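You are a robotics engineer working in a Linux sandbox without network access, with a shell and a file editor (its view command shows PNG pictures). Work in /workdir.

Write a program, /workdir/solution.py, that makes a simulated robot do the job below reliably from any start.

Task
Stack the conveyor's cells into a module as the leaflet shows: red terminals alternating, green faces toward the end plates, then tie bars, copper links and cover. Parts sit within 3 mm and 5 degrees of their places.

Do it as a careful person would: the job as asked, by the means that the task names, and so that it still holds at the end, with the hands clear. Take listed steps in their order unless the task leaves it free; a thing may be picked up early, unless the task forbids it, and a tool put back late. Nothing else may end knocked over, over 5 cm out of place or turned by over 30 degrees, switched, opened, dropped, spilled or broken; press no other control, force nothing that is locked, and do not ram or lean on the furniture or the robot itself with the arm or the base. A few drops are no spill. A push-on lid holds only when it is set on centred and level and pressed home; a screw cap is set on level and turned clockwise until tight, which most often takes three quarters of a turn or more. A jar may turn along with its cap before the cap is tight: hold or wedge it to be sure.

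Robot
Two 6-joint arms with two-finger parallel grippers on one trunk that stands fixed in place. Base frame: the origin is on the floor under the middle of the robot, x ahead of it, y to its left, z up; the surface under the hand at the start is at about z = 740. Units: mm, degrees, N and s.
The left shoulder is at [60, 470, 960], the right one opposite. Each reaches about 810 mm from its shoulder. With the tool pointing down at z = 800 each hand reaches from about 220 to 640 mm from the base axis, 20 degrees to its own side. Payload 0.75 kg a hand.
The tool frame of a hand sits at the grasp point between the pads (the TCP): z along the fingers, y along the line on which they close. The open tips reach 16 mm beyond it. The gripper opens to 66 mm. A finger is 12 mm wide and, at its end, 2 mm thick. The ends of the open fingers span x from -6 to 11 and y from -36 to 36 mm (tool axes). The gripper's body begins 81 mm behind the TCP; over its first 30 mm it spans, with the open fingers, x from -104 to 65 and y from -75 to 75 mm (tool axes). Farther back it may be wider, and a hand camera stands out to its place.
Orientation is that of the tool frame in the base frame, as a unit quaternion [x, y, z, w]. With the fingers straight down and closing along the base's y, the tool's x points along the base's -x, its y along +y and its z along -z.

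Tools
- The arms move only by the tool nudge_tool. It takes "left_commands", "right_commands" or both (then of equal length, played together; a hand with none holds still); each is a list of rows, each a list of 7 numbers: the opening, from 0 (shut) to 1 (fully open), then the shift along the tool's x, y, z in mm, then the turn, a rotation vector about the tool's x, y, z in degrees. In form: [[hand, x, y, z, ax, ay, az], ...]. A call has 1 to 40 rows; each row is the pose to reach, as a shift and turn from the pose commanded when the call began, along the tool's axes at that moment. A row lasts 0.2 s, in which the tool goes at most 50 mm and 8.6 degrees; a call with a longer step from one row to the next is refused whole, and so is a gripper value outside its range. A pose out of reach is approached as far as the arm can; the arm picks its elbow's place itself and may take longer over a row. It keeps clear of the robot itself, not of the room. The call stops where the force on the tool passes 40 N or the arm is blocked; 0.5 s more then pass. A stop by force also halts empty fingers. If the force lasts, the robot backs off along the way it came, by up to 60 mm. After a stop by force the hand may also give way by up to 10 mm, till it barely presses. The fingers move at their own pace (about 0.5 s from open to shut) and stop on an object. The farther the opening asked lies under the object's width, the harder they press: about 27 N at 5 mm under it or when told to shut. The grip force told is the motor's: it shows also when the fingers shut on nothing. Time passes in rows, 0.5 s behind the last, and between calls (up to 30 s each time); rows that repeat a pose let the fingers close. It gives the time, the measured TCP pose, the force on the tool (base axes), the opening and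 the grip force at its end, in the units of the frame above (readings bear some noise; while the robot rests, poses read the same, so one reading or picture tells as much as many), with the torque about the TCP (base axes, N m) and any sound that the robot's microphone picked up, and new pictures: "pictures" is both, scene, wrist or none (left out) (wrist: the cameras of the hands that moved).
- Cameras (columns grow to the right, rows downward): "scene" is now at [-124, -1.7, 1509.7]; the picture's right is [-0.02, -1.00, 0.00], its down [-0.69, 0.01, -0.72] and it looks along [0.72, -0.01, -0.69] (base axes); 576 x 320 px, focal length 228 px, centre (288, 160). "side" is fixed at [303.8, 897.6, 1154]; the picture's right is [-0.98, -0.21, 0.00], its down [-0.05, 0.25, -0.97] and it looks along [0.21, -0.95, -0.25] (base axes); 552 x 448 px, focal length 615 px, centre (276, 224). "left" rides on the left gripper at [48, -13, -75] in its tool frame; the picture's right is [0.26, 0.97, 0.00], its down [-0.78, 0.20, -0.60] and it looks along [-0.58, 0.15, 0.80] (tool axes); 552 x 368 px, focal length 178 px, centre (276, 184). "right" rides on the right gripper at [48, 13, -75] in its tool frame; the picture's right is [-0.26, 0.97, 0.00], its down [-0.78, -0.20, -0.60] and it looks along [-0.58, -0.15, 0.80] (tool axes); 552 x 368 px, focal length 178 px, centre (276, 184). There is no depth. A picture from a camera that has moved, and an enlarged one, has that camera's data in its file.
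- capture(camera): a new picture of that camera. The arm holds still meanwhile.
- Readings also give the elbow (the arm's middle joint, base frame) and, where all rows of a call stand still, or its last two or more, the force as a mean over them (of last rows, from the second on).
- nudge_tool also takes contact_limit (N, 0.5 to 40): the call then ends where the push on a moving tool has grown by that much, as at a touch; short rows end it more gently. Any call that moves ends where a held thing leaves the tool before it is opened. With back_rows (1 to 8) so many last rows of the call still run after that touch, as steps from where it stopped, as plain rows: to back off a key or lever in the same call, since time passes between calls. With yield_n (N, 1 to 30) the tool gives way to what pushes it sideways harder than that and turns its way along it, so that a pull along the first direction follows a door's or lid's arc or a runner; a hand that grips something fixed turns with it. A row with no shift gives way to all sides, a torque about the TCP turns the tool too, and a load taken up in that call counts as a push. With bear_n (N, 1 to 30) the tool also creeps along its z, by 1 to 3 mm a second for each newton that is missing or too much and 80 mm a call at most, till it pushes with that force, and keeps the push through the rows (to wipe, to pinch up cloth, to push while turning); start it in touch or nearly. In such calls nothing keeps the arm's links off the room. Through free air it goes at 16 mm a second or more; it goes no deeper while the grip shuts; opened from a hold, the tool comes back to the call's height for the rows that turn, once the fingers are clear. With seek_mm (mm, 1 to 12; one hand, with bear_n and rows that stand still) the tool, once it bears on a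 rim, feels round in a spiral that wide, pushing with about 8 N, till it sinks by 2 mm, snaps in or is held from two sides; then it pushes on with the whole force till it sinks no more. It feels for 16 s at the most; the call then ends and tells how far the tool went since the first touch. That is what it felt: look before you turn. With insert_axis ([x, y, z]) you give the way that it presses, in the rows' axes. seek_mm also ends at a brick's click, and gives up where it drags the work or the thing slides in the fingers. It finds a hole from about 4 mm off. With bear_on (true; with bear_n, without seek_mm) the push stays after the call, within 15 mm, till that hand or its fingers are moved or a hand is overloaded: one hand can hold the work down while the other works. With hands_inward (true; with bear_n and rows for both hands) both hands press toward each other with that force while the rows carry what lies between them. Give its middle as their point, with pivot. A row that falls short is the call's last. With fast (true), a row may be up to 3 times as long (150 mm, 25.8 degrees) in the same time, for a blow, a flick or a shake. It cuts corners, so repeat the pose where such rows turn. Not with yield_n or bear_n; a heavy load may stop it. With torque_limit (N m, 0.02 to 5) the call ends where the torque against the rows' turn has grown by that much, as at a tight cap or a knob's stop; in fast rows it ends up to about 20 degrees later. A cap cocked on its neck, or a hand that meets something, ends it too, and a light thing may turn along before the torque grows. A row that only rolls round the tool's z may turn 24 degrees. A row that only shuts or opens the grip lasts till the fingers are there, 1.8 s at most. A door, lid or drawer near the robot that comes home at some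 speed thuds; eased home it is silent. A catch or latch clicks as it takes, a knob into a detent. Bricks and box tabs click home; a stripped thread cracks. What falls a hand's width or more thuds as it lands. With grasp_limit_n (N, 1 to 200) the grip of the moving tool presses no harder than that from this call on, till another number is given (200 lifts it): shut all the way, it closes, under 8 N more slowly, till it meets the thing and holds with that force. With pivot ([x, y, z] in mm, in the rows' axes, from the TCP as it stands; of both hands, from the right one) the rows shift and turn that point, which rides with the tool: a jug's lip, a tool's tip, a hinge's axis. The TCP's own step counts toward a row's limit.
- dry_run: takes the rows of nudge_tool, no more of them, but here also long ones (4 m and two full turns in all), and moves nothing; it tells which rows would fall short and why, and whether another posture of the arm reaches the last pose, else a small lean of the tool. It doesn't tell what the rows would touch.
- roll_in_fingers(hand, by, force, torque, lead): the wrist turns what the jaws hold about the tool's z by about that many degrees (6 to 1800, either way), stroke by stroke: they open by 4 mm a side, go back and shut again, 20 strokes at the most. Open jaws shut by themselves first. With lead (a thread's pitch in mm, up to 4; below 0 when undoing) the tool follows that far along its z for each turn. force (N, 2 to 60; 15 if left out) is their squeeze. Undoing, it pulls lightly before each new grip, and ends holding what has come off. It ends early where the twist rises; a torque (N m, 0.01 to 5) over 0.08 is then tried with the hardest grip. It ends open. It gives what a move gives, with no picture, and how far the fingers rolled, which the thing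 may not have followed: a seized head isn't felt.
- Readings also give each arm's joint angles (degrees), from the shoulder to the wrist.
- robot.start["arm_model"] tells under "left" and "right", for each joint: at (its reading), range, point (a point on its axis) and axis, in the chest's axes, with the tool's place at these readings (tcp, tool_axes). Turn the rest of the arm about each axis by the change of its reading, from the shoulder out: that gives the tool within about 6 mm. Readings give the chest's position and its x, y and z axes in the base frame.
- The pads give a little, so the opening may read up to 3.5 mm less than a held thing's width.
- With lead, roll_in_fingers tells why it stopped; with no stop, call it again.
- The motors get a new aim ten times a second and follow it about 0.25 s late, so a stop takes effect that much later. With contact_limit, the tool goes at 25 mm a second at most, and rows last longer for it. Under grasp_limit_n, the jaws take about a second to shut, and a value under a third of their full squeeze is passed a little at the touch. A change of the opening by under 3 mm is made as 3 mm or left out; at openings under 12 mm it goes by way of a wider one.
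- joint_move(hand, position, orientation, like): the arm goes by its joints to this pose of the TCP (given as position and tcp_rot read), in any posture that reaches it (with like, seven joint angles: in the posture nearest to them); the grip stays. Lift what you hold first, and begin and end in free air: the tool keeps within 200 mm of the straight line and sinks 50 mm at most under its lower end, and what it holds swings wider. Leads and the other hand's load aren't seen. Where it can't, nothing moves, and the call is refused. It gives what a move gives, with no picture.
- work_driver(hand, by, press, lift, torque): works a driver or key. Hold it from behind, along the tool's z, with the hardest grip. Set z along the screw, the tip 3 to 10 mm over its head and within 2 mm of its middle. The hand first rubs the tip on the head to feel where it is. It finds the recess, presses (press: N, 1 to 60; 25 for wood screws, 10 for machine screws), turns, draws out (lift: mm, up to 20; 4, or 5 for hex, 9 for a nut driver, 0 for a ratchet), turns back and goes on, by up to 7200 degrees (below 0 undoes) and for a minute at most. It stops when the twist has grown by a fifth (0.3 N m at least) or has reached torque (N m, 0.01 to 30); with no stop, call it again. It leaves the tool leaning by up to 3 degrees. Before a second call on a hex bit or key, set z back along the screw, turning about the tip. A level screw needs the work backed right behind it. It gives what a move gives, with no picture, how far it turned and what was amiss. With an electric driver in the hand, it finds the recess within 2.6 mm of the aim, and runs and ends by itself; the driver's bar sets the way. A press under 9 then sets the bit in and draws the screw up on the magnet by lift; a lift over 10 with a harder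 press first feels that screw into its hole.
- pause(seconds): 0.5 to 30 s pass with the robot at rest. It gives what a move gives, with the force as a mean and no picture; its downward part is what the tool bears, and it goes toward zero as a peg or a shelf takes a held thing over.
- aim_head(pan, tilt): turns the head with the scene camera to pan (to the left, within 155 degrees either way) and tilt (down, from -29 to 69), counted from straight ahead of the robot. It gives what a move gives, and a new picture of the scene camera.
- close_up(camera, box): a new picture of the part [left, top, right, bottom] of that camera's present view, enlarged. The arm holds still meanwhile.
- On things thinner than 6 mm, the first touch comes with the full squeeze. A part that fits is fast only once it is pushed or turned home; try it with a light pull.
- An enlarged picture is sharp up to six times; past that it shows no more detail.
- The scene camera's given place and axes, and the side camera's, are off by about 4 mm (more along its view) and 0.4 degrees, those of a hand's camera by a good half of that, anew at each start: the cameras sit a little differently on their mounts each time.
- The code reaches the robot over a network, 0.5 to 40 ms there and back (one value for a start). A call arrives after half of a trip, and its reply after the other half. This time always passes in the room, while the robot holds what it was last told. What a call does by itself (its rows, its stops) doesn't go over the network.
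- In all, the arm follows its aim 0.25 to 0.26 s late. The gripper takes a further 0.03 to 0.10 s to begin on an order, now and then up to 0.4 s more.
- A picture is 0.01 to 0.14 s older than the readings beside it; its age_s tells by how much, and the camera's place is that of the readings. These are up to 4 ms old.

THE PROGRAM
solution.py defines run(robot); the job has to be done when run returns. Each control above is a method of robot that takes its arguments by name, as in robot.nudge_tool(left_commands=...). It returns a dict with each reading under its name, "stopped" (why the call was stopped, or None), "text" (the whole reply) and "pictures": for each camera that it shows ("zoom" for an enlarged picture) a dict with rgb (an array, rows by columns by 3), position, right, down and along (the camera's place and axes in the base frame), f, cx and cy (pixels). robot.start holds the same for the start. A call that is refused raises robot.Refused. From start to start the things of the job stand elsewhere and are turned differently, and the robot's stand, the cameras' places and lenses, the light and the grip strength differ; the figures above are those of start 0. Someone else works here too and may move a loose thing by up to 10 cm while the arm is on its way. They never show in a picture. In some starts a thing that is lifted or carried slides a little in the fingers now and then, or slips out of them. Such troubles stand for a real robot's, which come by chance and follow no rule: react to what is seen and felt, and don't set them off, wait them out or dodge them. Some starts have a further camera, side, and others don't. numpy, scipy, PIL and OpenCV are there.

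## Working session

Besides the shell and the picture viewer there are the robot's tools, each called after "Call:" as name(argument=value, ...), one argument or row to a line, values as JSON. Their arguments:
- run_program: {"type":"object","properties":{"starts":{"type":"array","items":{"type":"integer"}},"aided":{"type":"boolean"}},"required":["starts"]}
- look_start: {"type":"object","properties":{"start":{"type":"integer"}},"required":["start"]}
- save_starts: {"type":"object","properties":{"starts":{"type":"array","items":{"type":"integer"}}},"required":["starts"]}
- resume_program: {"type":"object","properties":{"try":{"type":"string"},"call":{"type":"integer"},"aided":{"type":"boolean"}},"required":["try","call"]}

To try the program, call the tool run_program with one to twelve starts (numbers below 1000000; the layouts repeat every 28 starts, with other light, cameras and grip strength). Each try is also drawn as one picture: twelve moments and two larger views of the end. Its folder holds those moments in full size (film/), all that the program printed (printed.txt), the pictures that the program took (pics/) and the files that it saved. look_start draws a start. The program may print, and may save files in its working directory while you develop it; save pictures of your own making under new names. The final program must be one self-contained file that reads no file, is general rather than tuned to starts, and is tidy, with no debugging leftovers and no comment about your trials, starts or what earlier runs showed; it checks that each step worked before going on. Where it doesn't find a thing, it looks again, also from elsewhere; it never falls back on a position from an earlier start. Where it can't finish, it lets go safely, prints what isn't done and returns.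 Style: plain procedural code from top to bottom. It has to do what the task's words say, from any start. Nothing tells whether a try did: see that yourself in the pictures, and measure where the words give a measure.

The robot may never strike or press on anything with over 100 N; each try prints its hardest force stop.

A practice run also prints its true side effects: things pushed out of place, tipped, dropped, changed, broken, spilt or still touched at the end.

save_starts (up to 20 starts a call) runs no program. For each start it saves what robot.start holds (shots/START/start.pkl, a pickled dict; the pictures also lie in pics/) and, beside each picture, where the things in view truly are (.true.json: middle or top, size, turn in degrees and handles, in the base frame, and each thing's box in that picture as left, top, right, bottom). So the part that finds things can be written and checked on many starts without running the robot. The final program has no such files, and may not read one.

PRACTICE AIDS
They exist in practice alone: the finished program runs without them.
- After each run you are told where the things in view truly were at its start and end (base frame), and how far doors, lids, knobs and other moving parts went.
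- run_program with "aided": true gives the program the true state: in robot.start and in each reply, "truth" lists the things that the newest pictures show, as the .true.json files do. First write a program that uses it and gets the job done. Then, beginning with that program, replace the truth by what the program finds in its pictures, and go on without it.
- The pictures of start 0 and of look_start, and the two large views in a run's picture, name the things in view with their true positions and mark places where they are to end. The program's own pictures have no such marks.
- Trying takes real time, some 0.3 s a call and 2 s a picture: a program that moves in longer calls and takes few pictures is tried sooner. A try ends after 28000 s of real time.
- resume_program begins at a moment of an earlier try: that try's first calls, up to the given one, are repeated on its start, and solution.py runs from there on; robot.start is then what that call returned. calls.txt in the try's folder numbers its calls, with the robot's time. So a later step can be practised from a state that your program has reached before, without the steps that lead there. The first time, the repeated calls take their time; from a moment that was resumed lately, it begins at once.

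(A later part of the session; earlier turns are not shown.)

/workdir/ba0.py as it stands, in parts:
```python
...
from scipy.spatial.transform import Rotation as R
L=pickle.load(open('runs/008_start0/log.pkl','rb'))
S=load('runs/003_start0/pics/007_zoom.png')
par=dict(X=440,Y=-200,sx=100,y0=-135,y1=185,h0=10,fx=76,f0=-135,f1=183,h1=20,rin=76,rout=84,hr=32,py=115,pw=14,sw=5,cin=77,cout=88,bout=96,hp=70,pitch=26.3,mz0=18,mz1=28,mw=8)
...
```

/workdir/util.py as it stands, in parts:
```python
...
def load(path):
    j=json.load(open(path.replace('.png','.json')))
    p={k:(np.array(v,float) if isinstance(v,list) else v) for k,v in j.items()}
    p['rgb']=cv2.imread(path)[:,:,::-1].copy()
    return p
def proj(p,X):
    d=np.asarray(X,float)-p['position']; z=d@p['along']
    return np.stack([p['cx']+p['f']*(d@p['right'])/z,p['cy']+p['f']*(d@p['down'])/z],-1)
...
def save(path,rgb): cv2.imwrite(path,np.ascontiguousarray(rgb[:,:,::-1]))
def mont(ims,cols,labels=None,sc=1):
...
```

```bash
cd /workdir; cat > vis.py <<'EOF'
import numpy as np, cv2
from scipy.spatial.transform import Rotation

X, Y, Z = np.eye(3)

def turn(vector):
    """Rotation matrix of a rotation vector in degrees."""
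    return Rotation.from_rotvec(np.asarray(vector, float), degrees=True).as_matrix()

def rotvec(matrix):
    return Rotation.from_matrix(matrix).as_rotvec(degrees=True)

def pose(position=(0, 0, 0), rotation=np.eye(3)):
    T = np.eye(4)
    T[:3, :3], T[:3, 3] = rotation, position
    return T

def inv(T):
    return pose(-T[:3, :3].T @ T[:3, 3], T[:3, :3].T)

def apply(T, points):
    return np.asarray(points, float) @ T[:3, :3].T + T[:3, 3]

def moved(T, step):
    """T shifted by step[:3] and turned about its own origin by step[3:], both in base axes."""
    return pose(T[:3, 3] + step[:3], turn(step[3:]) @ T[:3, :3])

def difference(A, B):
    """The step that moves B to A."""
    return np.r_[A[:3, 3] - B[:3, 3], rotvec(A[:3, :3] @ B[:3, :3].T)]

def lever(arm):
    """Maps a step about one point to the same step about the point that lies `arm` from it."""
    A = np.eye(6)
    A[:3, 3:] = np.cross(np.eye(3), arm).T * np.pi / 180
    return A

def unit(v):
    v = np.asarray(v, float)
    return v / np.maximum(np.linalg.norm(v, axis=-1, keepdims=True), 1e-9)

def project(pic, points):
    local = apply(inv(pic['pose']), points)
    return pic['centre'] + pic['f'] * local[..., :2] / np.maximum(local[..., 2:], 1e-3)

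def rays(pic, pixels):
    flat = (np.asarray(pixels, float) - pic['centre']) / pic['f']
    return np.concatenate([flat, np.ones(flat.shape[:-1] + (1,))], -1) @ pic['pose'][:3, :3].T

def on_level(pic, pixels, z):
    d, eye = rays(pic, pixels), pic['pose'][:3, 3]
    return eye + d * ((z - eye[2]) / d[..., 2:])

def as_picture(p):
    axes = np.stack([p['right'], p['down'], p['along']], 1)
    u, _, v = np.linalg.svd(axes)
    return {'rgb': p['rgb'], 'f': p['f'], 'centre': np.array([p['cx'], p['cy']]) - 0.5, 'pose': pose(p['position'], u @ v),
            'smooth': cv2.GaussianBlur(p['rgb'].astype(np.float32), (0, 0), 0.8)}

# Edge samples are rows of: point, tangent, outward direction, the normals of the two faces, colour step, weight.
ANY = (0, 0, 0)

def line(a, b, out, normal1, normal2, colour, spacing, weight=1.0, margin=1.0):
    a, b = np.array(a, float), np.array(b, float)
    length = np.linalg.norm(b - a)
    count = max(int(round((length - 2 * margin) / spacing)), 1)
    at = margin + (np.arange(count) + 0.5) / count * (length - 2 * margin)
    rest = np.r_[unit(b - a), unit(out), normal1, normal2, unit(colour), weight]
    return np.c_[a + at[:, None] * unit(b - a), np.tile(rest, (count, 1))]

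def box(lo, hi, colour, spacing, bevel=0.0, weight=1.0, foot=False):
    """The edges of a box; those round its foot only if asked for."""
    ends, rows = np.array([lo, hi], float), []
    for k in range(3):
        i, j = (k + 1) % 3, (k + 2) % 3
        for si in (0, 1):
            for sj in (0, 1):
                n1, n2 = np.eye(3)[i] * (2 * si - 1), np.eye(3)[j] * (2 * sj - 1)
                if foot or min(n1[2], n2[2]) >= 0:
                    a = np.zeros(3)
                    a[i], a[j], a[k] = ends[si, i], ends[sj, j], ends[0, k]
                    a -= 0.3 * bevel * (n1 + n2)
                    rows.append(line(a, a + np.eye(3)[k] * (ends[1, k] - ends[0, k]), n1 + n2, n1, n2, colour, spacing, weight, 1 + bevel))
    return np.vstack(rows)

def patch(corners, normal, colour, spacing, weight=1.0):
    """The outline of a flat convex patch of colour."""
    corners, rows = np.array(corners, float), []
    for a, b in zip(corners, np.roll(corners, -1, 0)):
        out = np.cross(b - a, normal)
        rows.append(line(a, b, out * np.sign(out @ (a - corners.mean(0))), normal, normal, colour, spacing, weight))
    return np.vstack(rows)

def rectangle(x0, x1, y0, y1, z, colour, spacing, weight=1.0):
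    return patch([(x0, y0, z), (x1, y0, z), (x1, y1, z), (x0, y1, z)], Z, colour, spacing, weight)

def ring(centre, radius, colour, count=16, weight=1.0, normal=Z, across=X):
    a = np.arange(count)[:, None] * 2 * np.pi / count
    out = np.cos(a) * across + np.sin(a) * np.cross(normal, across)
    return np.c_[centre + radius * out, np.cross(normal, out), out, np.tile(np.r_[normal, normal, unit(colour), weight], (count, 1))]

def hole(centre, radius, depth, colour, count=16, weight=1.0):
    """The outline of what is seen through an upright hole: parts of its upper and lower rims."""
    rows = []
    for z, up in ((0, Z), (-depth, -Z)):
        rim = ring(np.array(centre, float) + z * Z, radius, colour, count, weight)
        rim[:, 6:9] *= -1
        rim[:, 9:12], rim[:, 12:15] = up, rim[:, 6:9]
        rows.append(rim)
    return np.vstack(rows)

def rod(base, radius, height, colour, spacing, axis=Z, across=X, weight=1.0, sides=24):
    """The flanks of a round rod."""
    rows, step = [], 2 * np.pi / sides
    radial = lambda a: np.cos(a) * across + np.sin(a) * np.cross(axis, across)
    for a in np.arange(sides) * step:
        start = np.array(base, float) + radius * radial(a)
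        rows.append(line(start, start + height * axis, radial(a), radial(a - step / 2), radial(a + step / 2), colour, spacing, weight))
    return np.vstack(rows)

def placed(edges, T):
    out = edges.copy()
    out[:, :15] = (edges[:, :15].reshape(-1, 3) @ T[:3, :3].T).reshape(-1, 15)
    out[:, :3] += T[:3, 3]
    return out

def hidden(eye, points, solids):
    """Which points lie behind one of the solids, each a pose with an array of boxes."""
    blocked = np.zeros(len(points), bool)
    for T, boxes in solids:
        start = apply(inv(T), eye)
        way = apply(inv(T), points) - start
        way[np.abs(way) < 1e-9] = 1e-9
        t = (np.asarray(boxes, float)[None] - start) / way[:, None, None]
        enter, leave = t.min(2).max(2), t.max(2).min(2)
        blocked |= ((enter < leave) & (enter < 1) & (leave > 0)).any(1)
    return blocked

def visible_edges(pic, edges, T, solids):
    """Picks the edge samples in view; gives their rows, pixels, outward normals and sensitivity to a step of T."""
    e, eye = placed(edges, T), pic['pose'][:3, 3]
    view = unit(eye - e[:, :3])
    face1, face2 = (view * e[:, 9:12]).sum(1), (view * e[:, 12:15]).sum(1)
    flat = (e[:, 9:12] * e[:, 12:15]).sum(1) > 0.999
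    keep = np.where(flat, face1 > 0.2, face1 * face2 < 0) & (np.abs((view * e[:, 3:6]).sum(1)) < 0.96)
    uv, size = project(pic, e[:, :3]), np.array(pic['rgb'].shape[1::-1])
    keep &= (uv > 3).all(1) & (uv < size - 4).all(1) & (-view @ pic['pose'][:3, 2] > 0.1)
    index = np.flatnonzero(keep)
    if 'mask' in pic:
        index = index[~pic['mask'][uv[index, 1].astype(int), uv[index, 0].astype(int)]]
    index = index[~hidden(eye, e[index, :3] + 0.9 * e[index, 6:9] + 0.6 * view[index], solids)]
    e, uv = e[index], uv[index]
    along = unit(project(pic, e[:, :3] + 0.1 * e[:, 3:6]) - uv)
    normal = along[:, ::-1] * [1, -1]
    normal *= np.sign((normal * (project(pic, e[:, :3] + 0.1 * e[:, 6:9]) - uv)).sum(1))[:, None]
    local = apply(inv(pic['pose']), e[:, :3])
    slope = np.c_[normal, -(normal * local[:, :2]).sum(1) / local[:, 2]] * (pic['f'] / local[:, 2:]) @ pic['pose'][:3, :3].T
    return index, uv, normal, np.c_[slope, np.cross(e[:, :3] - T[:3, 3], slope) * np.pi / 180]

def edge_strength(pic, uv, normal, colour, reach):
    """How well the colour step of each sample shows at each pixel of its normal, from 0 to 1."""
    offsets = np.arange(-reach - 1, reach + 2)[None, :, None]
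    def profile(side):
        at = (uv[:, None] + offsets * normal[:, None] + side * (normal[:, ::-1] * [1, -1])[:, None]).astype(np.float32)
        return cv2.remap(pic['smooth'], at[..., 0], at[..., 1], cv2.INTER_LINEAR, borderMode=cv2.BORDER_REPLICATE)
    left, right = profile(-1), profile(1)
    both = left + right
    step, cross = (both[:, :-2] - both[:, 2:]) / 4, (left - right)[:, 1:-1] / 2
    signed = colour.any(1)[:, None]
    value = np.where(signed, np.einsum('nsc,nc->ns', step, colour), np.linalg.norm(step, axis=2))
    value = np.maximum(value - 0.4 * np.where(signed, np.abs(np.einsum('nsc,nc->ns', cross, colour)), np.linalg.norm(cross, axis=2)), 0)
    return value / (value + 6)

def find_edges(pics, edges, T, solids, reach):
    found = []
    for pic in pics:
        index, uv, normal, J = visible_edges(pic, edges, T, solids)
        if len(index):
            found.append((J, edges[index, 18], edge_strength(pic, uv, normal, edges[index, 15:18], reach)))
    return [np.concatenate(column) for column in zip(*found)] if found else None

def peaks(strength):
    """Strength at the local maxima, 0 elsewhere, and their places to a fraction of a pixel."""
    a, b, c = strength[:, :-2], strength[:, 1:-1], strength[:, 2:]
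    top = (b > a) & (b >= c) & (b > 0.2)
    place = np.arange(b.shape[1]) - b.shape[1] // 2 + np.where(top, 0.5 * (a - c) / np.minimum(a - 2 * b + c, -1e-6), 0)
    return np.where(top, b, 0), place

def settle(J, weight, height, place, step, pull, precision, widths):
    """Robust least squares of a step against the nearest strong edges. Gives step, score and information."""
    rows = np.arange(len(J))
    for width in widths:
        miss = place - (J @ step)[:, None]
        merit = height ** 2 * np.exp(-0.5 * (miss / width) ** 2)
        best = merit.argmax(1)
        w = weight * merit[rows, best] / max(width, 1.0) ** 2
        information = (J.T * w) @ J
        step = np.linalg.solve(information + precision, (J.T * w) @ place[rows, best] + precision @ pull)
    near = np.exp(-0.5 * (miss[rows, best] / 1.5) ** 2)
    return step, (weight * height[rows, best] * near).sum(), information, (weight * near * (height[rows, best] > 0)).sum() / weight.sum()

def fit(pics, model, guess, spread, others=()):
    """Fits a model's pose to the edges in the pictures, near a guess with the covariance `spread`.
    Gives the pose, the share of its edges that were found, and the information that the pictures held."""
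    edges, boxes = model
    precision, T = np.linalg.inv(spread), guess
    root = np.linalg.cholesky(spread)
    draws = np.random.default_rng(0).normal(size=(1500, 6)) @ root.T
    for scale in (1.0, 0.3, 0, 0):
        solids = [(T, boxes), *others]
        found = find_edges(pics, edges, T, solids, 6)
        if found is None:
            return guess, 0.0, np.zeros((6, 6))
        J, weight, strength = found
        pull, starts, blur = difference(guess, T), [np.zeros(6)], 1.5
        sway = scale * np.median(np.linalg.norm(J @ root, axis=1))
        if sway > 1.2:
            reach = int(min(3.5 * sway + 6, 120))
            J, weight, strength = find_edges(pics, edges, T, solids, reach)
            blur = max(1.5, sway / 4)
            some = np.arange(0, len(J), len(J) // 400 + 1)
            wide = cv2.dilate(strength[some], np.ones((1, 2 * int(blur / 2) + 1)))
            wide = cv2.GaussianBlur(wide, (0, 1), blur)
            at = np.clip(np.rint(J[some] @ (scale * draws.T)).astype(int) + reach, 0, 2 * reach)
            score = weight[some] @ np.take_along_axis(wide, at, 1)
            starts += list(scale * draws[np.argsort(-score)[:6]])
        height, place = peaks(strength)
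        widths = np.r_[np.geomspace(1.5 * blur, 1.2, 6), 1.0, 1.0]
        results = [settle(J, weight, height, place, s, pull, precision, widths) for s in starts]
        step, _, information, share = max(results, key=lambda r: r[1] - 0.5 * (r[0] - pull) @ precision @ (r[0] - pull))
        T = moved(T, step)
    return T, share, information

def spread(shift, tilt, yaw=None):
    return np.diag(np.r_[np.broadcast_to(shift, 3), tilt, tilt, tilt if yaw is None else yaw] ** 2.0)
EOF
cat > dev.py <<'EOF'
from vis import *
from util import load, save, mont
import pickle, glob
from scipy.optimize import least_squares
np.set_printoptions(suppress=True,linewidth=200,precision=2)
def overlay(pic,model,T,others=(),sc=1,im=None,vis=visible_edges):
    idx,uv,n,J=vis(pic,model[0],T,[(T,model[1]),*others])
    if im is None: im=cv2.resize(pic['rgb'],None,fx=sc,fy=sc,interpolation=cv2.INTER_CUBIC)
    if len(idx)==0: return im
    h,pl=peaks(edge_strength(pic,uv,n,model[0][idx,15:18],5))
    ok=((h>0)&(abs(pl)<1.2)).any(1)
    for p,o in zip(uv,ok):
        cv2.circle(im,tuple(((p+0.5)*sc*16-8).astype(int)),18,(255,255,0) if o else (255,0,255),-1,cv2.LINE_AA,4)
    return im
def refine(build,par,views,fixed=(),iters=4,psig=3.0,widths=(3,2,1.3,1.0)):
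    """views: list of [pics,T,guess,cov]; refines the model dimensions and the poses together"""
    par=dict(par); free=[k for k in par if k not in fixed]; p0=dict(par)
    for it in range(iters):
        width=widths[min(it,len(widths)-1)]
        e,b=build(**par); D=[]
        for k in free:
            q=dict(par); q[k]+=1e-3; e2=build(**q)[0]
            if e2.shape!=e.shape: q[k]-=2e-3; D.append((e[:,:3]-build(**q)[0][:,:3])/1e-3)
            else: D.append((e2[:,:3]-e[:,:3])/1e-3)
        D=np.array(D); n=len(free); N=n+6*len(views); H=np.zeros((N,N)); g=np.zeros(N); rs=[]
        H[:n,:n]+=np.eye(n)/psig**2; g[:n]+=np.array([p0[k]-par[k] for k in free])/psig**2
        for i,v in enumerate(views):
            pics,T,guess,cov=v; sl=slice(n+6*i,n+6*i+6); pr=np.linalg.inv(cov); H[sl,sl]+=pr; g[sl]+=pr@difference(guess,T)
            for pic in pics:
                idx,uv,nr,J=visible_edges(pic,e,T,[(T,b)])
                if not len(idx): continue
                h,pl=peaks(edge_strength(pic,uv,nr,e[idx,15:18],12)); m=h**2*np.exp(-.5*(pl/width)**2); j=m.argmax(1); r=np.arange(len(j))
                w=m[r,j]*e[idx,18]*2; A=np.zeros((len(j),N)); A[:,sl]=J; A[:,:n]=np.einsum('nc,knc->nk',J[:,:3]@T[:3,:3],D[:,idx])
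                H+=(A.T*w)@A; g+=(A.T*w)@pl[r,j]; rs.append(pl[r,j][w>0.1])
        x=np.linalg.solve(H,g)
        for k,d in zip(free,x): par[k]+=d
        for i,v in enumerate(views): v[1]=moved(v[1],x[n+6*i:][:6])
    sd=np.sqrt(np.diag(np.linalg.inv(H)))[:n]
    print(' '.join('%s=%.2f(%.2f)'%(k,par[k],s) for k,s in zip(free,sd)),'rms %.2f'%np.sqrt(np.mean(np.concatenate(rs)**2)))
    return par
def camcov(pic,T,s=5,a=2.5):
    A=lever(T[:3,3]-pic['pose'][:3,3]); return A@spread(s,a)@A.T
def darkmask(pic):
    g=pic['smooth'].max(2)<62
    g=cv2.morphologyEx(g.astype(np.uint8),cv2.MORPH_OPEN,np.ones((9,9)))
    n,l=cv2.connectedComponents(g); keep=set(l[-1])-{0}
    return cv2.dilate(np.isin(l,list(keep)).astype(np.uint8),np.ones((7,7)))>0
def groups(L,tag):
    G=[]
    for l in L:
        if l[0]!=tag: continue
        p=as_picture(l[3])
        if p['f']<179: G.append([p])
        else: G[-1].append(p)
    return G
EOF
cat > g_base.py <<'EOF'
from dev import *
TEAL=(-1,1,0.6); GREEN=(-1,0.3,-0.7); DARK=(-1,-1,-1); RED=(1,-0.6,-0.2)
def build(sx,y0,y1,h0,fx,f0,f1,h1,rin,rout,hr,py,pw,sw,cin,cout,bout,hp,pitch,mz0,mz1,mw):
    B=[((-sx,y0,0),(sx,y1,h0)),((-fx,f0,h0),(fx,f1,h1))]
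    E=[box(*B[0],ANY,8,1,0.3,True),box(*B[1],TEAL,5,0,1,True)]
    for s in(-1,1):
        sp=lambda a,b:(min(s*a,s*b),max(s*a,s*b))
        for ya,yb in((-py+pw,py-pw),(py+pw,f1)):
            x=sp(rin,rout); B.append(((x[0],ya,h0),(x[1],yb,hr))); E.append(box(*B[-1],GREEN,5,1,1,True))
        for y in(-py,py):
            for x,ya,yb in((sp(cin,cout),y-pw,y-sw),(sp(cin,cout),y+sw,y+pw),(sp(cout,bout),y-pw,y+pw)):
                B.append(((x[0],ya,h0),(x[1],yb,hp))); E.append(box(*B[-1],DARK,3,1.5))
    for i in range(8):
        y=(i-3.5)*pitch
        E.append(patch([(-rout,y-mw,mz0),(-rout,y+mw,mz0),(-rout,y+mw,mz1),(-rout,y-mw,mz1)],-X,RED if i%2==0 else (0.3,-1,-0.1),3))
    return np.vstack(E),np.array(B)
par={'sx': 100.7, 'y0': -149.8, 'y1': 178.7, 'h0': 12.9, 'fx': 73.8, 'f0': -145.3, 'f1': 174.2, 'h1': 22.5, 'rin': 75.0, 'rout': 81.8, 'hr': 35.6, 'py': 117.2, 'pw': 13.1, 'sw': 4.1, 'cin': 75.7, 'cout': 88.0, 'bout': 95.4, 'hp': 62.7, 'pitch': 26.9, 'mz0': 16.9, 'mz1': 31.2, 'mw': 8.4}
if __name__=='__main__':
    L=pickle.load(open('runs/008_start0/log.pkl','rb'))
    T0=pose((458.8,-187.5,740)); views=[]
    import time
    for g in groups(L,'base'):
        for p in g: p['mask']=darkmask(p)
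        c=camcov(g[0],T0); t=time.time()
        T,sh,_=fit(g[:1],build(**par),T0,c); T,sh2,_=fit(g,build(**par),T,c/100)
        print(sh,sh2,difference(T,T0),time.time()-t); views.append([g,T,T0,c])
    for f in ['runs/003_start0/pics/007_zoom.png','runs/005_start0/pics/006_zoom.png']:
        g=[as_picture(load(f))]; c=camcov(g[0],T0,3,.3); T,sh,_=fit(g,build(**par),T0,c); print(sh,difference(T,T0)); views.append([g,T,T0,c])
    par=refine(build,par,views,iters=8)
    save('tmp/m.png',mont([overlay(v[0][-1],build(**par),v[1]) for v in views[1:10]],3))
EOF
python3 g_base.py
```

```text
0.7918522798643847 0.7796194285203754 [ -2.59 -17.11   1.05  -3.45  -1.15  -0.55] 0.231550931930542
0.784188920381461 0.761799377195439 [-3.67 -7.29 -2.28 -2.09  0.74  0.55] 0.19643545150756836
0.7766491164890601 0.6907196663653207 [-4.72 -6.26 -3.76 -2.45  0.3  -0.  ] 0.13899683952331543
0.7398534405674854 0.7185246460286399 [ 0.69 -6.17  7.02 -1.69 -0.36  0.49] 0.20334887504577637
0.7703287115046635 0.6956482240008095 [-1.87 -7.9   4.36 -1.6   0.19  0.62] 0.139739990234375
0.6377897982679017 0.6168201377520477 [-15.32  -0.88  -5.64  -1.47   1.6    1.53] 0.16289281845092773
0.7376451016519845 0.7262894639697647 [-14.53  -5.61  -2.75  -1.87   2.08   1.39] 0.15149307250976562
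0.7476475481507658 0.75808076258943 [-0.22 17.81  6.86  1.62 -0.58  2.3 ] 0.15728163719177246
0.7337234274717113 0.719387251006308 [-16.32  -0.74  -2.93  -1.26   1.64   1.6 ] 0.29162144660949707
0.6984298938081912 [ 2.11 -0.1   5.39  0.23 -0.49  0.14]
0.7651054693501098 [ 1.47 -1.42  5.82  0.12 -0.37  0.15]
sx=101.35(0.23) y0=-149.52(0.32) y1=178.64(0.42) h0=14.58(0.22) fx=73.90(0.16) f0=-144.27(0.30) f1=174.47(0.36) h1=24.93(0.21) rin=74.63(0.18) rout=83.41(0.18) hr=37.13(0.20) py=116.90(0.23) pw=13.59(0.04) sw=3.47(0.07) cin=76.24(0.17) cout=88.48(0.20) bout=96.46(0.20) hp=64.12(0.21) pitch=26.81(0.06) mz0=19.73(0.20) mz1=34.62(0.21) mw=8.15(0.04) rms 0.59
```

View /workdir/tmp/m.png

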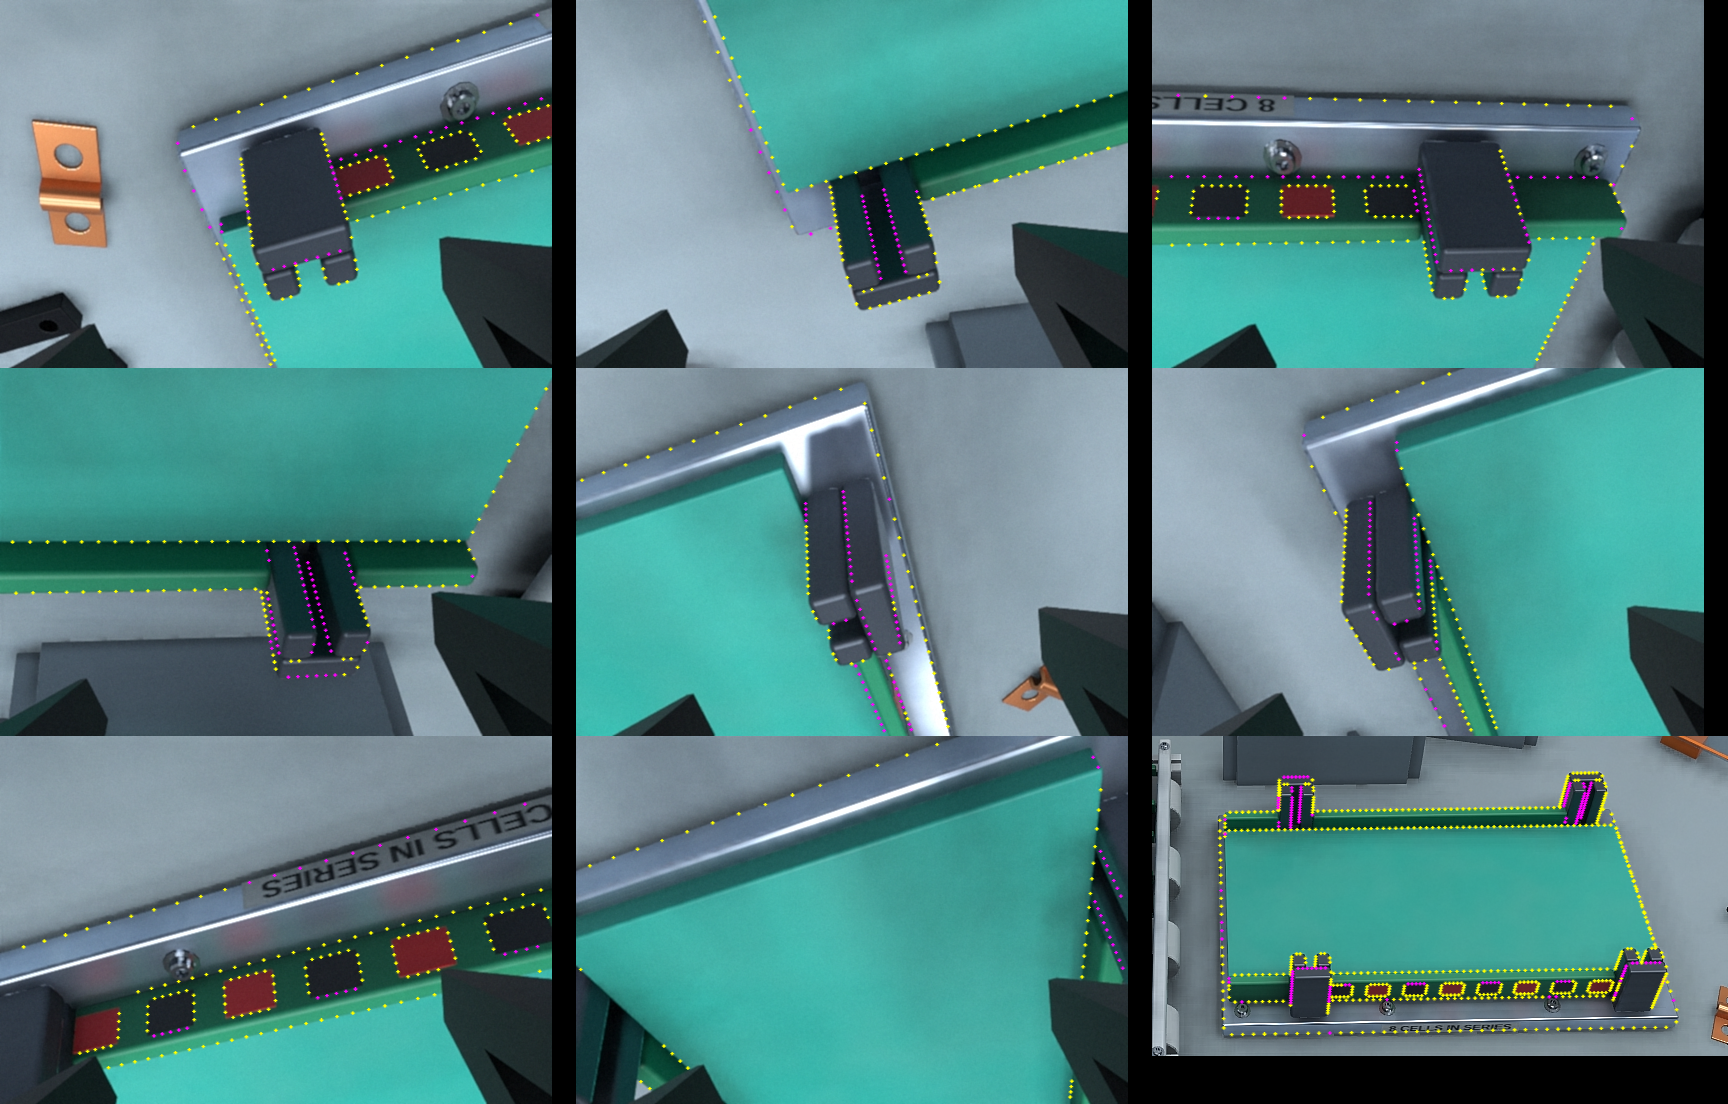

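```bash
cd /workdir; cat > g_parts.py <<'EOF'
from dev import *
import sys
DARK=(-1,-1,-1); RED=(1,-0.7,-0.7); BLUE=(-1,-0.1,0.6); LIGHT=(1,1,1); COPPER=(1,0,-1); ORANGE=(1,-0.1,-1)
def cell(L,W,H,i0,i1,iw,ih,tx,tl,tw,th,sr,sh,q0,q1,qw,b0,b1,bw):
    B=[((-L,-W,0),(L,W,H))]; E=[box(*B[0],BLUE,4,1.5,1,True)]
    for s,c in((1,RED),(-1,DARK)):
        a,b=sorted((s*i0,s*i1)); B.append(((a,-iw,H),(b,iw,ih))); E.append(box(*B[-1],c,2,0.5,1,True))
        B.append(((s*tx-tl,-tw,ih),(s*tx+tl,tw,th))); E.append(box(*B[-1],(-0.2,1,1) if s>0 else LIGHT,2,0.3,1,True))
        E.append(rod((s*tx,0,th),sr,sh-th-1.5,ANY,2)); E.append(ring(np.array((s*tx,0,sh)),2.2,LIGHT))
    E.append(rectangle(q0,q1,-qw,qw,H,(1,1,0.3),2)); E.append(rectangle(b0,b1,-bw,bw,H,(-1,0,0.5),2))
    return np.vstack(E),np.array(B)
cellp=dict(L=74,W=13,H=91,i0=41,i1=73,iw=12,ih=93,tx=56,tl=10,tw=8.5,th=94.5,sr=3,sh=104,q0=19,q1=35,qw=8,b0=-8,b1=14,bw=7)
def plate(L,W,H,EL,ew,e0,e1,ll,lw,lh,px,pr,ph,a0,a1,c0,c1,aw,hz,hr):
    B=[((-L,-W,0),(L,W,H)),((L,-ew,e0),(EL,ew,e1)),((-EL,-ew,e0),(-L,ew,e1)),((-ll,-lw,H),(ll,lw,lh))]
    E=[box(*B[0],ANY,4,0.3,1,True),box(*B[1],ANY,3,1,1,True),box(*B[2],ANY,3,1,1,True),box(*B[3],ANY,2,2)]
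    for s in(-1,1):
        E.append(rod((s*px,0,H),pr,ph-H-2,ANY,2)); E.append(ring(np.array((s*px,0,ph)),2,LIGHT))
        E.append(rectangle(s*a0,s*a1,-aw,aw,H,DARK,2)); E.append(rectangle(s*c0,s*c1,-aw,aw,H,DARK,2))
        E.append(ring(np.array((0,s*lw,hz)),hr,DARK,normal=s*Y))
        E.append(line((-L,s*W,H),(L,s*W,H),s*Y,Z,Z,LIGHT,4))
    return np.vstack(E),np.array(B)
platep=dict(L=74,W=9,H=98,EL=86,ew=3,e0=0.1,e1=66,ll=11,lw=4,lh=124,px=26,pr=3,ph=113,a0=36,a1=53,c0=55,c1=71,aw=6.5,hz=114,hr=3.2)
def bar(L,W,H,hx,hr):
    B=[((-L,-W,0),(L,W,H))]; E=[box(*B[0],DARK,4,0,1,True)]
    for s in(-1,1): E.append(ring(np.array((s*hx,0,H)),hr,ANY))
    return np.vstack(E),np.array(B)
barp=dict(L=128,W=8,H=10,hx=117,hr=4.3)
def link(L,W,t,hx,hr,ur,H):
    B=[((-L,-W,0),(-ur,W,t)),((ur,-W,0),(L,W,t)),((-ur,-W,0),(ur,W,H-2))]
    E=[box((-L,-W,0),(L,W,t),COPPER,1.5,0.3,1,True)]
    E[0]=E[0][np.abs(E[0][:,0])>5]
    for s in(-1,1):
        E.append(hole((s*hx,0,t),hr,t,COPPER,24))
        r=ring(np.array((0,s*W,H-ur)),ur,COPPER,24,normal=s*Y)[1:12] if s<0 else ring(np.array((0,s*W,H-ur)),ur,COPPER,24,normal=s*Y)[13:]
        r[:,12:15]=r[:,6:9]; r[:,6:9]=unit(r[:,6:9]+s*Y); E.append(r)
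    E.append(rod((0,-W,H-ur),ur,2*W,ANY,2,Y,X))
    return np.vstack(E),np.array(B)
linkp=dict(L=24.4,W=10,t=1.5,hx=13.4,hr=4.5,ur=4,H=10)
def cover(L,W,H,bw,hl,hw,hh,sx,sl,sw,f0,f1,g0,g1,t):
    B=[((-hl,-hw,H),(hl,hw,hh))]
    E=[box(*B[0],ORANGE,3,2,1,True),box((-L,-W,H-t),(L,W,H),ORANGE,5,0,1,True),rectangle(-L+bw,L-bw,-W+bw,W-bw,H,(-1,0.1,1),5)]
    for s in(-1,1):
        E.append(rectangle(s*sx-sl,s*sx+sl,-sw,sw,H,LIGHT,2))
        for u in(-1,1):
            a,b=sorted((s*f0,s*f1)); c,d=sorted((u*g0,u*g1)); B.append(((a,c,0),(b,d,H-t))); E.append(box(*B[-1],ORANGE,3,0.5,1,True))
    return np.vstack(E),np.array(B)
coverp=dict(L=132,W=76,H=20,bw=3,hl=40,hw=8,hh=44,sx=117,sl=5.5,sw=13,f0=110,f1=126,g0=42,g1=74,t=3)
if __name__=='__main__':
    L=pickle.load(open('runs/008_start0/log.pkl','rb')); ims=[]
    for tag,build,par,T0,fixed,sc in(('cell',cell,cellp,pose((333,283,790),turn(90*Z)),['L','sh'],['runs/003_start0/pics/006_zoom.png']),('plate',plate,platep,pose((608,-101,740),turn(90*Z)),['EL','e0'],['runs/003_start0/pics/005_zoom.png']),
        ('bar',bar,barp,pose((412,-541,740),turn(-89*Z)),['L','H'],['runs/003_start0/pics/008_zoom.png']),('link',link,linkp,pose((308,-714,740),turn(-10*Z)),['W'],[]),('cover',cover,coverp,pose((690,-540,740),turn(-37*Z)),[],['runs/003_start0/pics/009_zoom.png','runs/005_start0/pics/009_zoom.png'])):
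        if tag not in sys.argv: continue
        views=[]
        for f in sc:
            g=[as_picture(load(f))]; c=camcov(g[0],T0,3,.3)
            if tag=='cover': c=spread([20,20,3],.3,5)
            T,sh,_=fit(g,build(**par),T0,c); print(tag,sh,difference(T,T0)); views.append([g,T,T0,c])
            if tag=='cover': T0=T; views[-1][2:]=T,camcov(g[0],T0,3,.3)
        for g in groups(L,tag):
            for p in g:
                if tag!='bar':p['mask']=darkmask(p)
            c=camcov(g[0],T0)
            T,sh,_=fit(g[:2],build(**par),T0,c); T,sh2,_=fit(g,build(**par),T,c/100)
            print(tag,round(sh,2),round(sh2,2),difference(T,T0)); views.append([g,T,T0,c])
        par=refine(build,par,views,fixed,iters=12,widths=(5,5,4,4,3,3,2,2,1.3,1))
        ims+=[overlay(p,build(**par),v[1]) for v in views for p in v[0] if p['f']>600 or (tag in('cover','plate') and p['f']>300)][:6]
    save('tmp/m.png',mont(ims,3))
EOF
python3 g_parts.py cell plate bar link cover
```

```text
cell 0.7733891297124242 [ 8.96  2.04  0.61 -0.06 -0.36 -0.01]
cell 0.7 0.68 [ 7.32  2.6  -1.61  1.01 -1.53 -1.8 ]
cell 0.36 0.33 [  4.87  -7.34 -19.14   0.06   0.71  -2.86]
cell 0.45 0.4 [-7.44  0.58 -2.28 -0.53  1.87 -2.55]
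cell 0.57 0.56 [-1.32 -2.92  2.87 -1.93 -1.96 -4.45]
W=13.33(0.09) H=90.40(0.11) i0=39.86(0.09) i1=72.74(0.14) iw=12.19(0.04) ih=93.53(0.13) tx=56.04(0.11) tl=9.42(0.05) tw=8.85(0.05) th=94.64(0.13) sr=3.60(0.06) q0=14.61(0.07) q1=32.38(0.08) qw=8.67(0.03) b0=-11.38(0.17) b1=14.51(0.10) bw=7.04(0.04) rms 0.66
plate 0.8471253298774094 [ 7.25  1.85 -0.87  0.15 -0.2  -0.01]
plate 0.7 0.66 [ 7.65 -6.71 -2.44 -1.92 -2.87 -1.15]
plate 0.66 0.62 [ -3.17  -2.57 -13.58  -1.76   0.64   0.37]
L=73.82(0.11) W=9.08(0.03) H=92.11(0.22) ew=2.96(0.16) e1=59.98(0.32) ll=11.35(0.04) lw=3.87(0.04) lh=119.86(0.25) px=26.05(0.05) pr=2.88(0.03) ph=108.46(0.24) a0=36.99(0.07) a1=53.07(0.09) c0=55.98(0.09) c1=69.96(0.12) aw=5.97(0.03) hz=112.20(0.25) hr=3.16(0.04) rms 0.50
bar 0.9529918139117807 [10.02  1.05  0.39  0.1  -0.33  0.16]
bar 0.96 0.96 [-3.45 -4.67 -0.74 -1.63 -1.66  0.68]
bar 0.96 0.96 [-1.39  0.61 -6.06 -1.29  1.32  0.88]
W=7.67(0.05) hx=117.38(0.11) hr=3.91(0.06) rms 0.27
link 0.94 0.95 [ 0.52  2.86 -0.3   0.59  1.74  1.24]
link 0.91 0.91 [ 0.08  5.55 -0.01 -1.41  1.94  1.05]
link 0.89 0.89 [-2.82  8.22  2.51  1.16  2.7   1.92]
link 0.89 0.89 [ 2.55 11.47  1.11  0.82  1.55  2.26]
L=24.58(0.05) t=1.65(0.08) hx=13.48(0.04) hr=4.49(0.03) ur=5.07(0.03) H=10.50(0.10) rms 0.44
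cover 0.7732691423087059 [ 22.24 -12.54  -2.64  -0.29  -0.36  -3.46]
cover 0.8246666395648323 [-1.91 -0.05  0.76 -0.33 -0.29 -0.15]
cover 0.8 0.73 [-24.17  -0.26  -2.66  -0.94   2.53  -0.96]
cover 0.75 0.71 [-17.42  -0.98   3.22  -0.61   0.91  -0.22]
cover 0.69 0.66 [-24.5    9.21  -3.3   -0.56   3.46   1.12]
L=133.68(0.26) W=76.05(0.14) H=23.62(0.14) bw=3.59(0.03) hl=40.44(0.09) hw=9.26(0.03) hh=42.01(0.18) sx=116.74(0.23) sl=4.67(0.07) sw=12.19(0.11) f0=110.84(0.23) f1=124.46(0.27) g0=40.36(0.10) g1=76.30(0.16) t=1.08(0.13) rms 0.66
```

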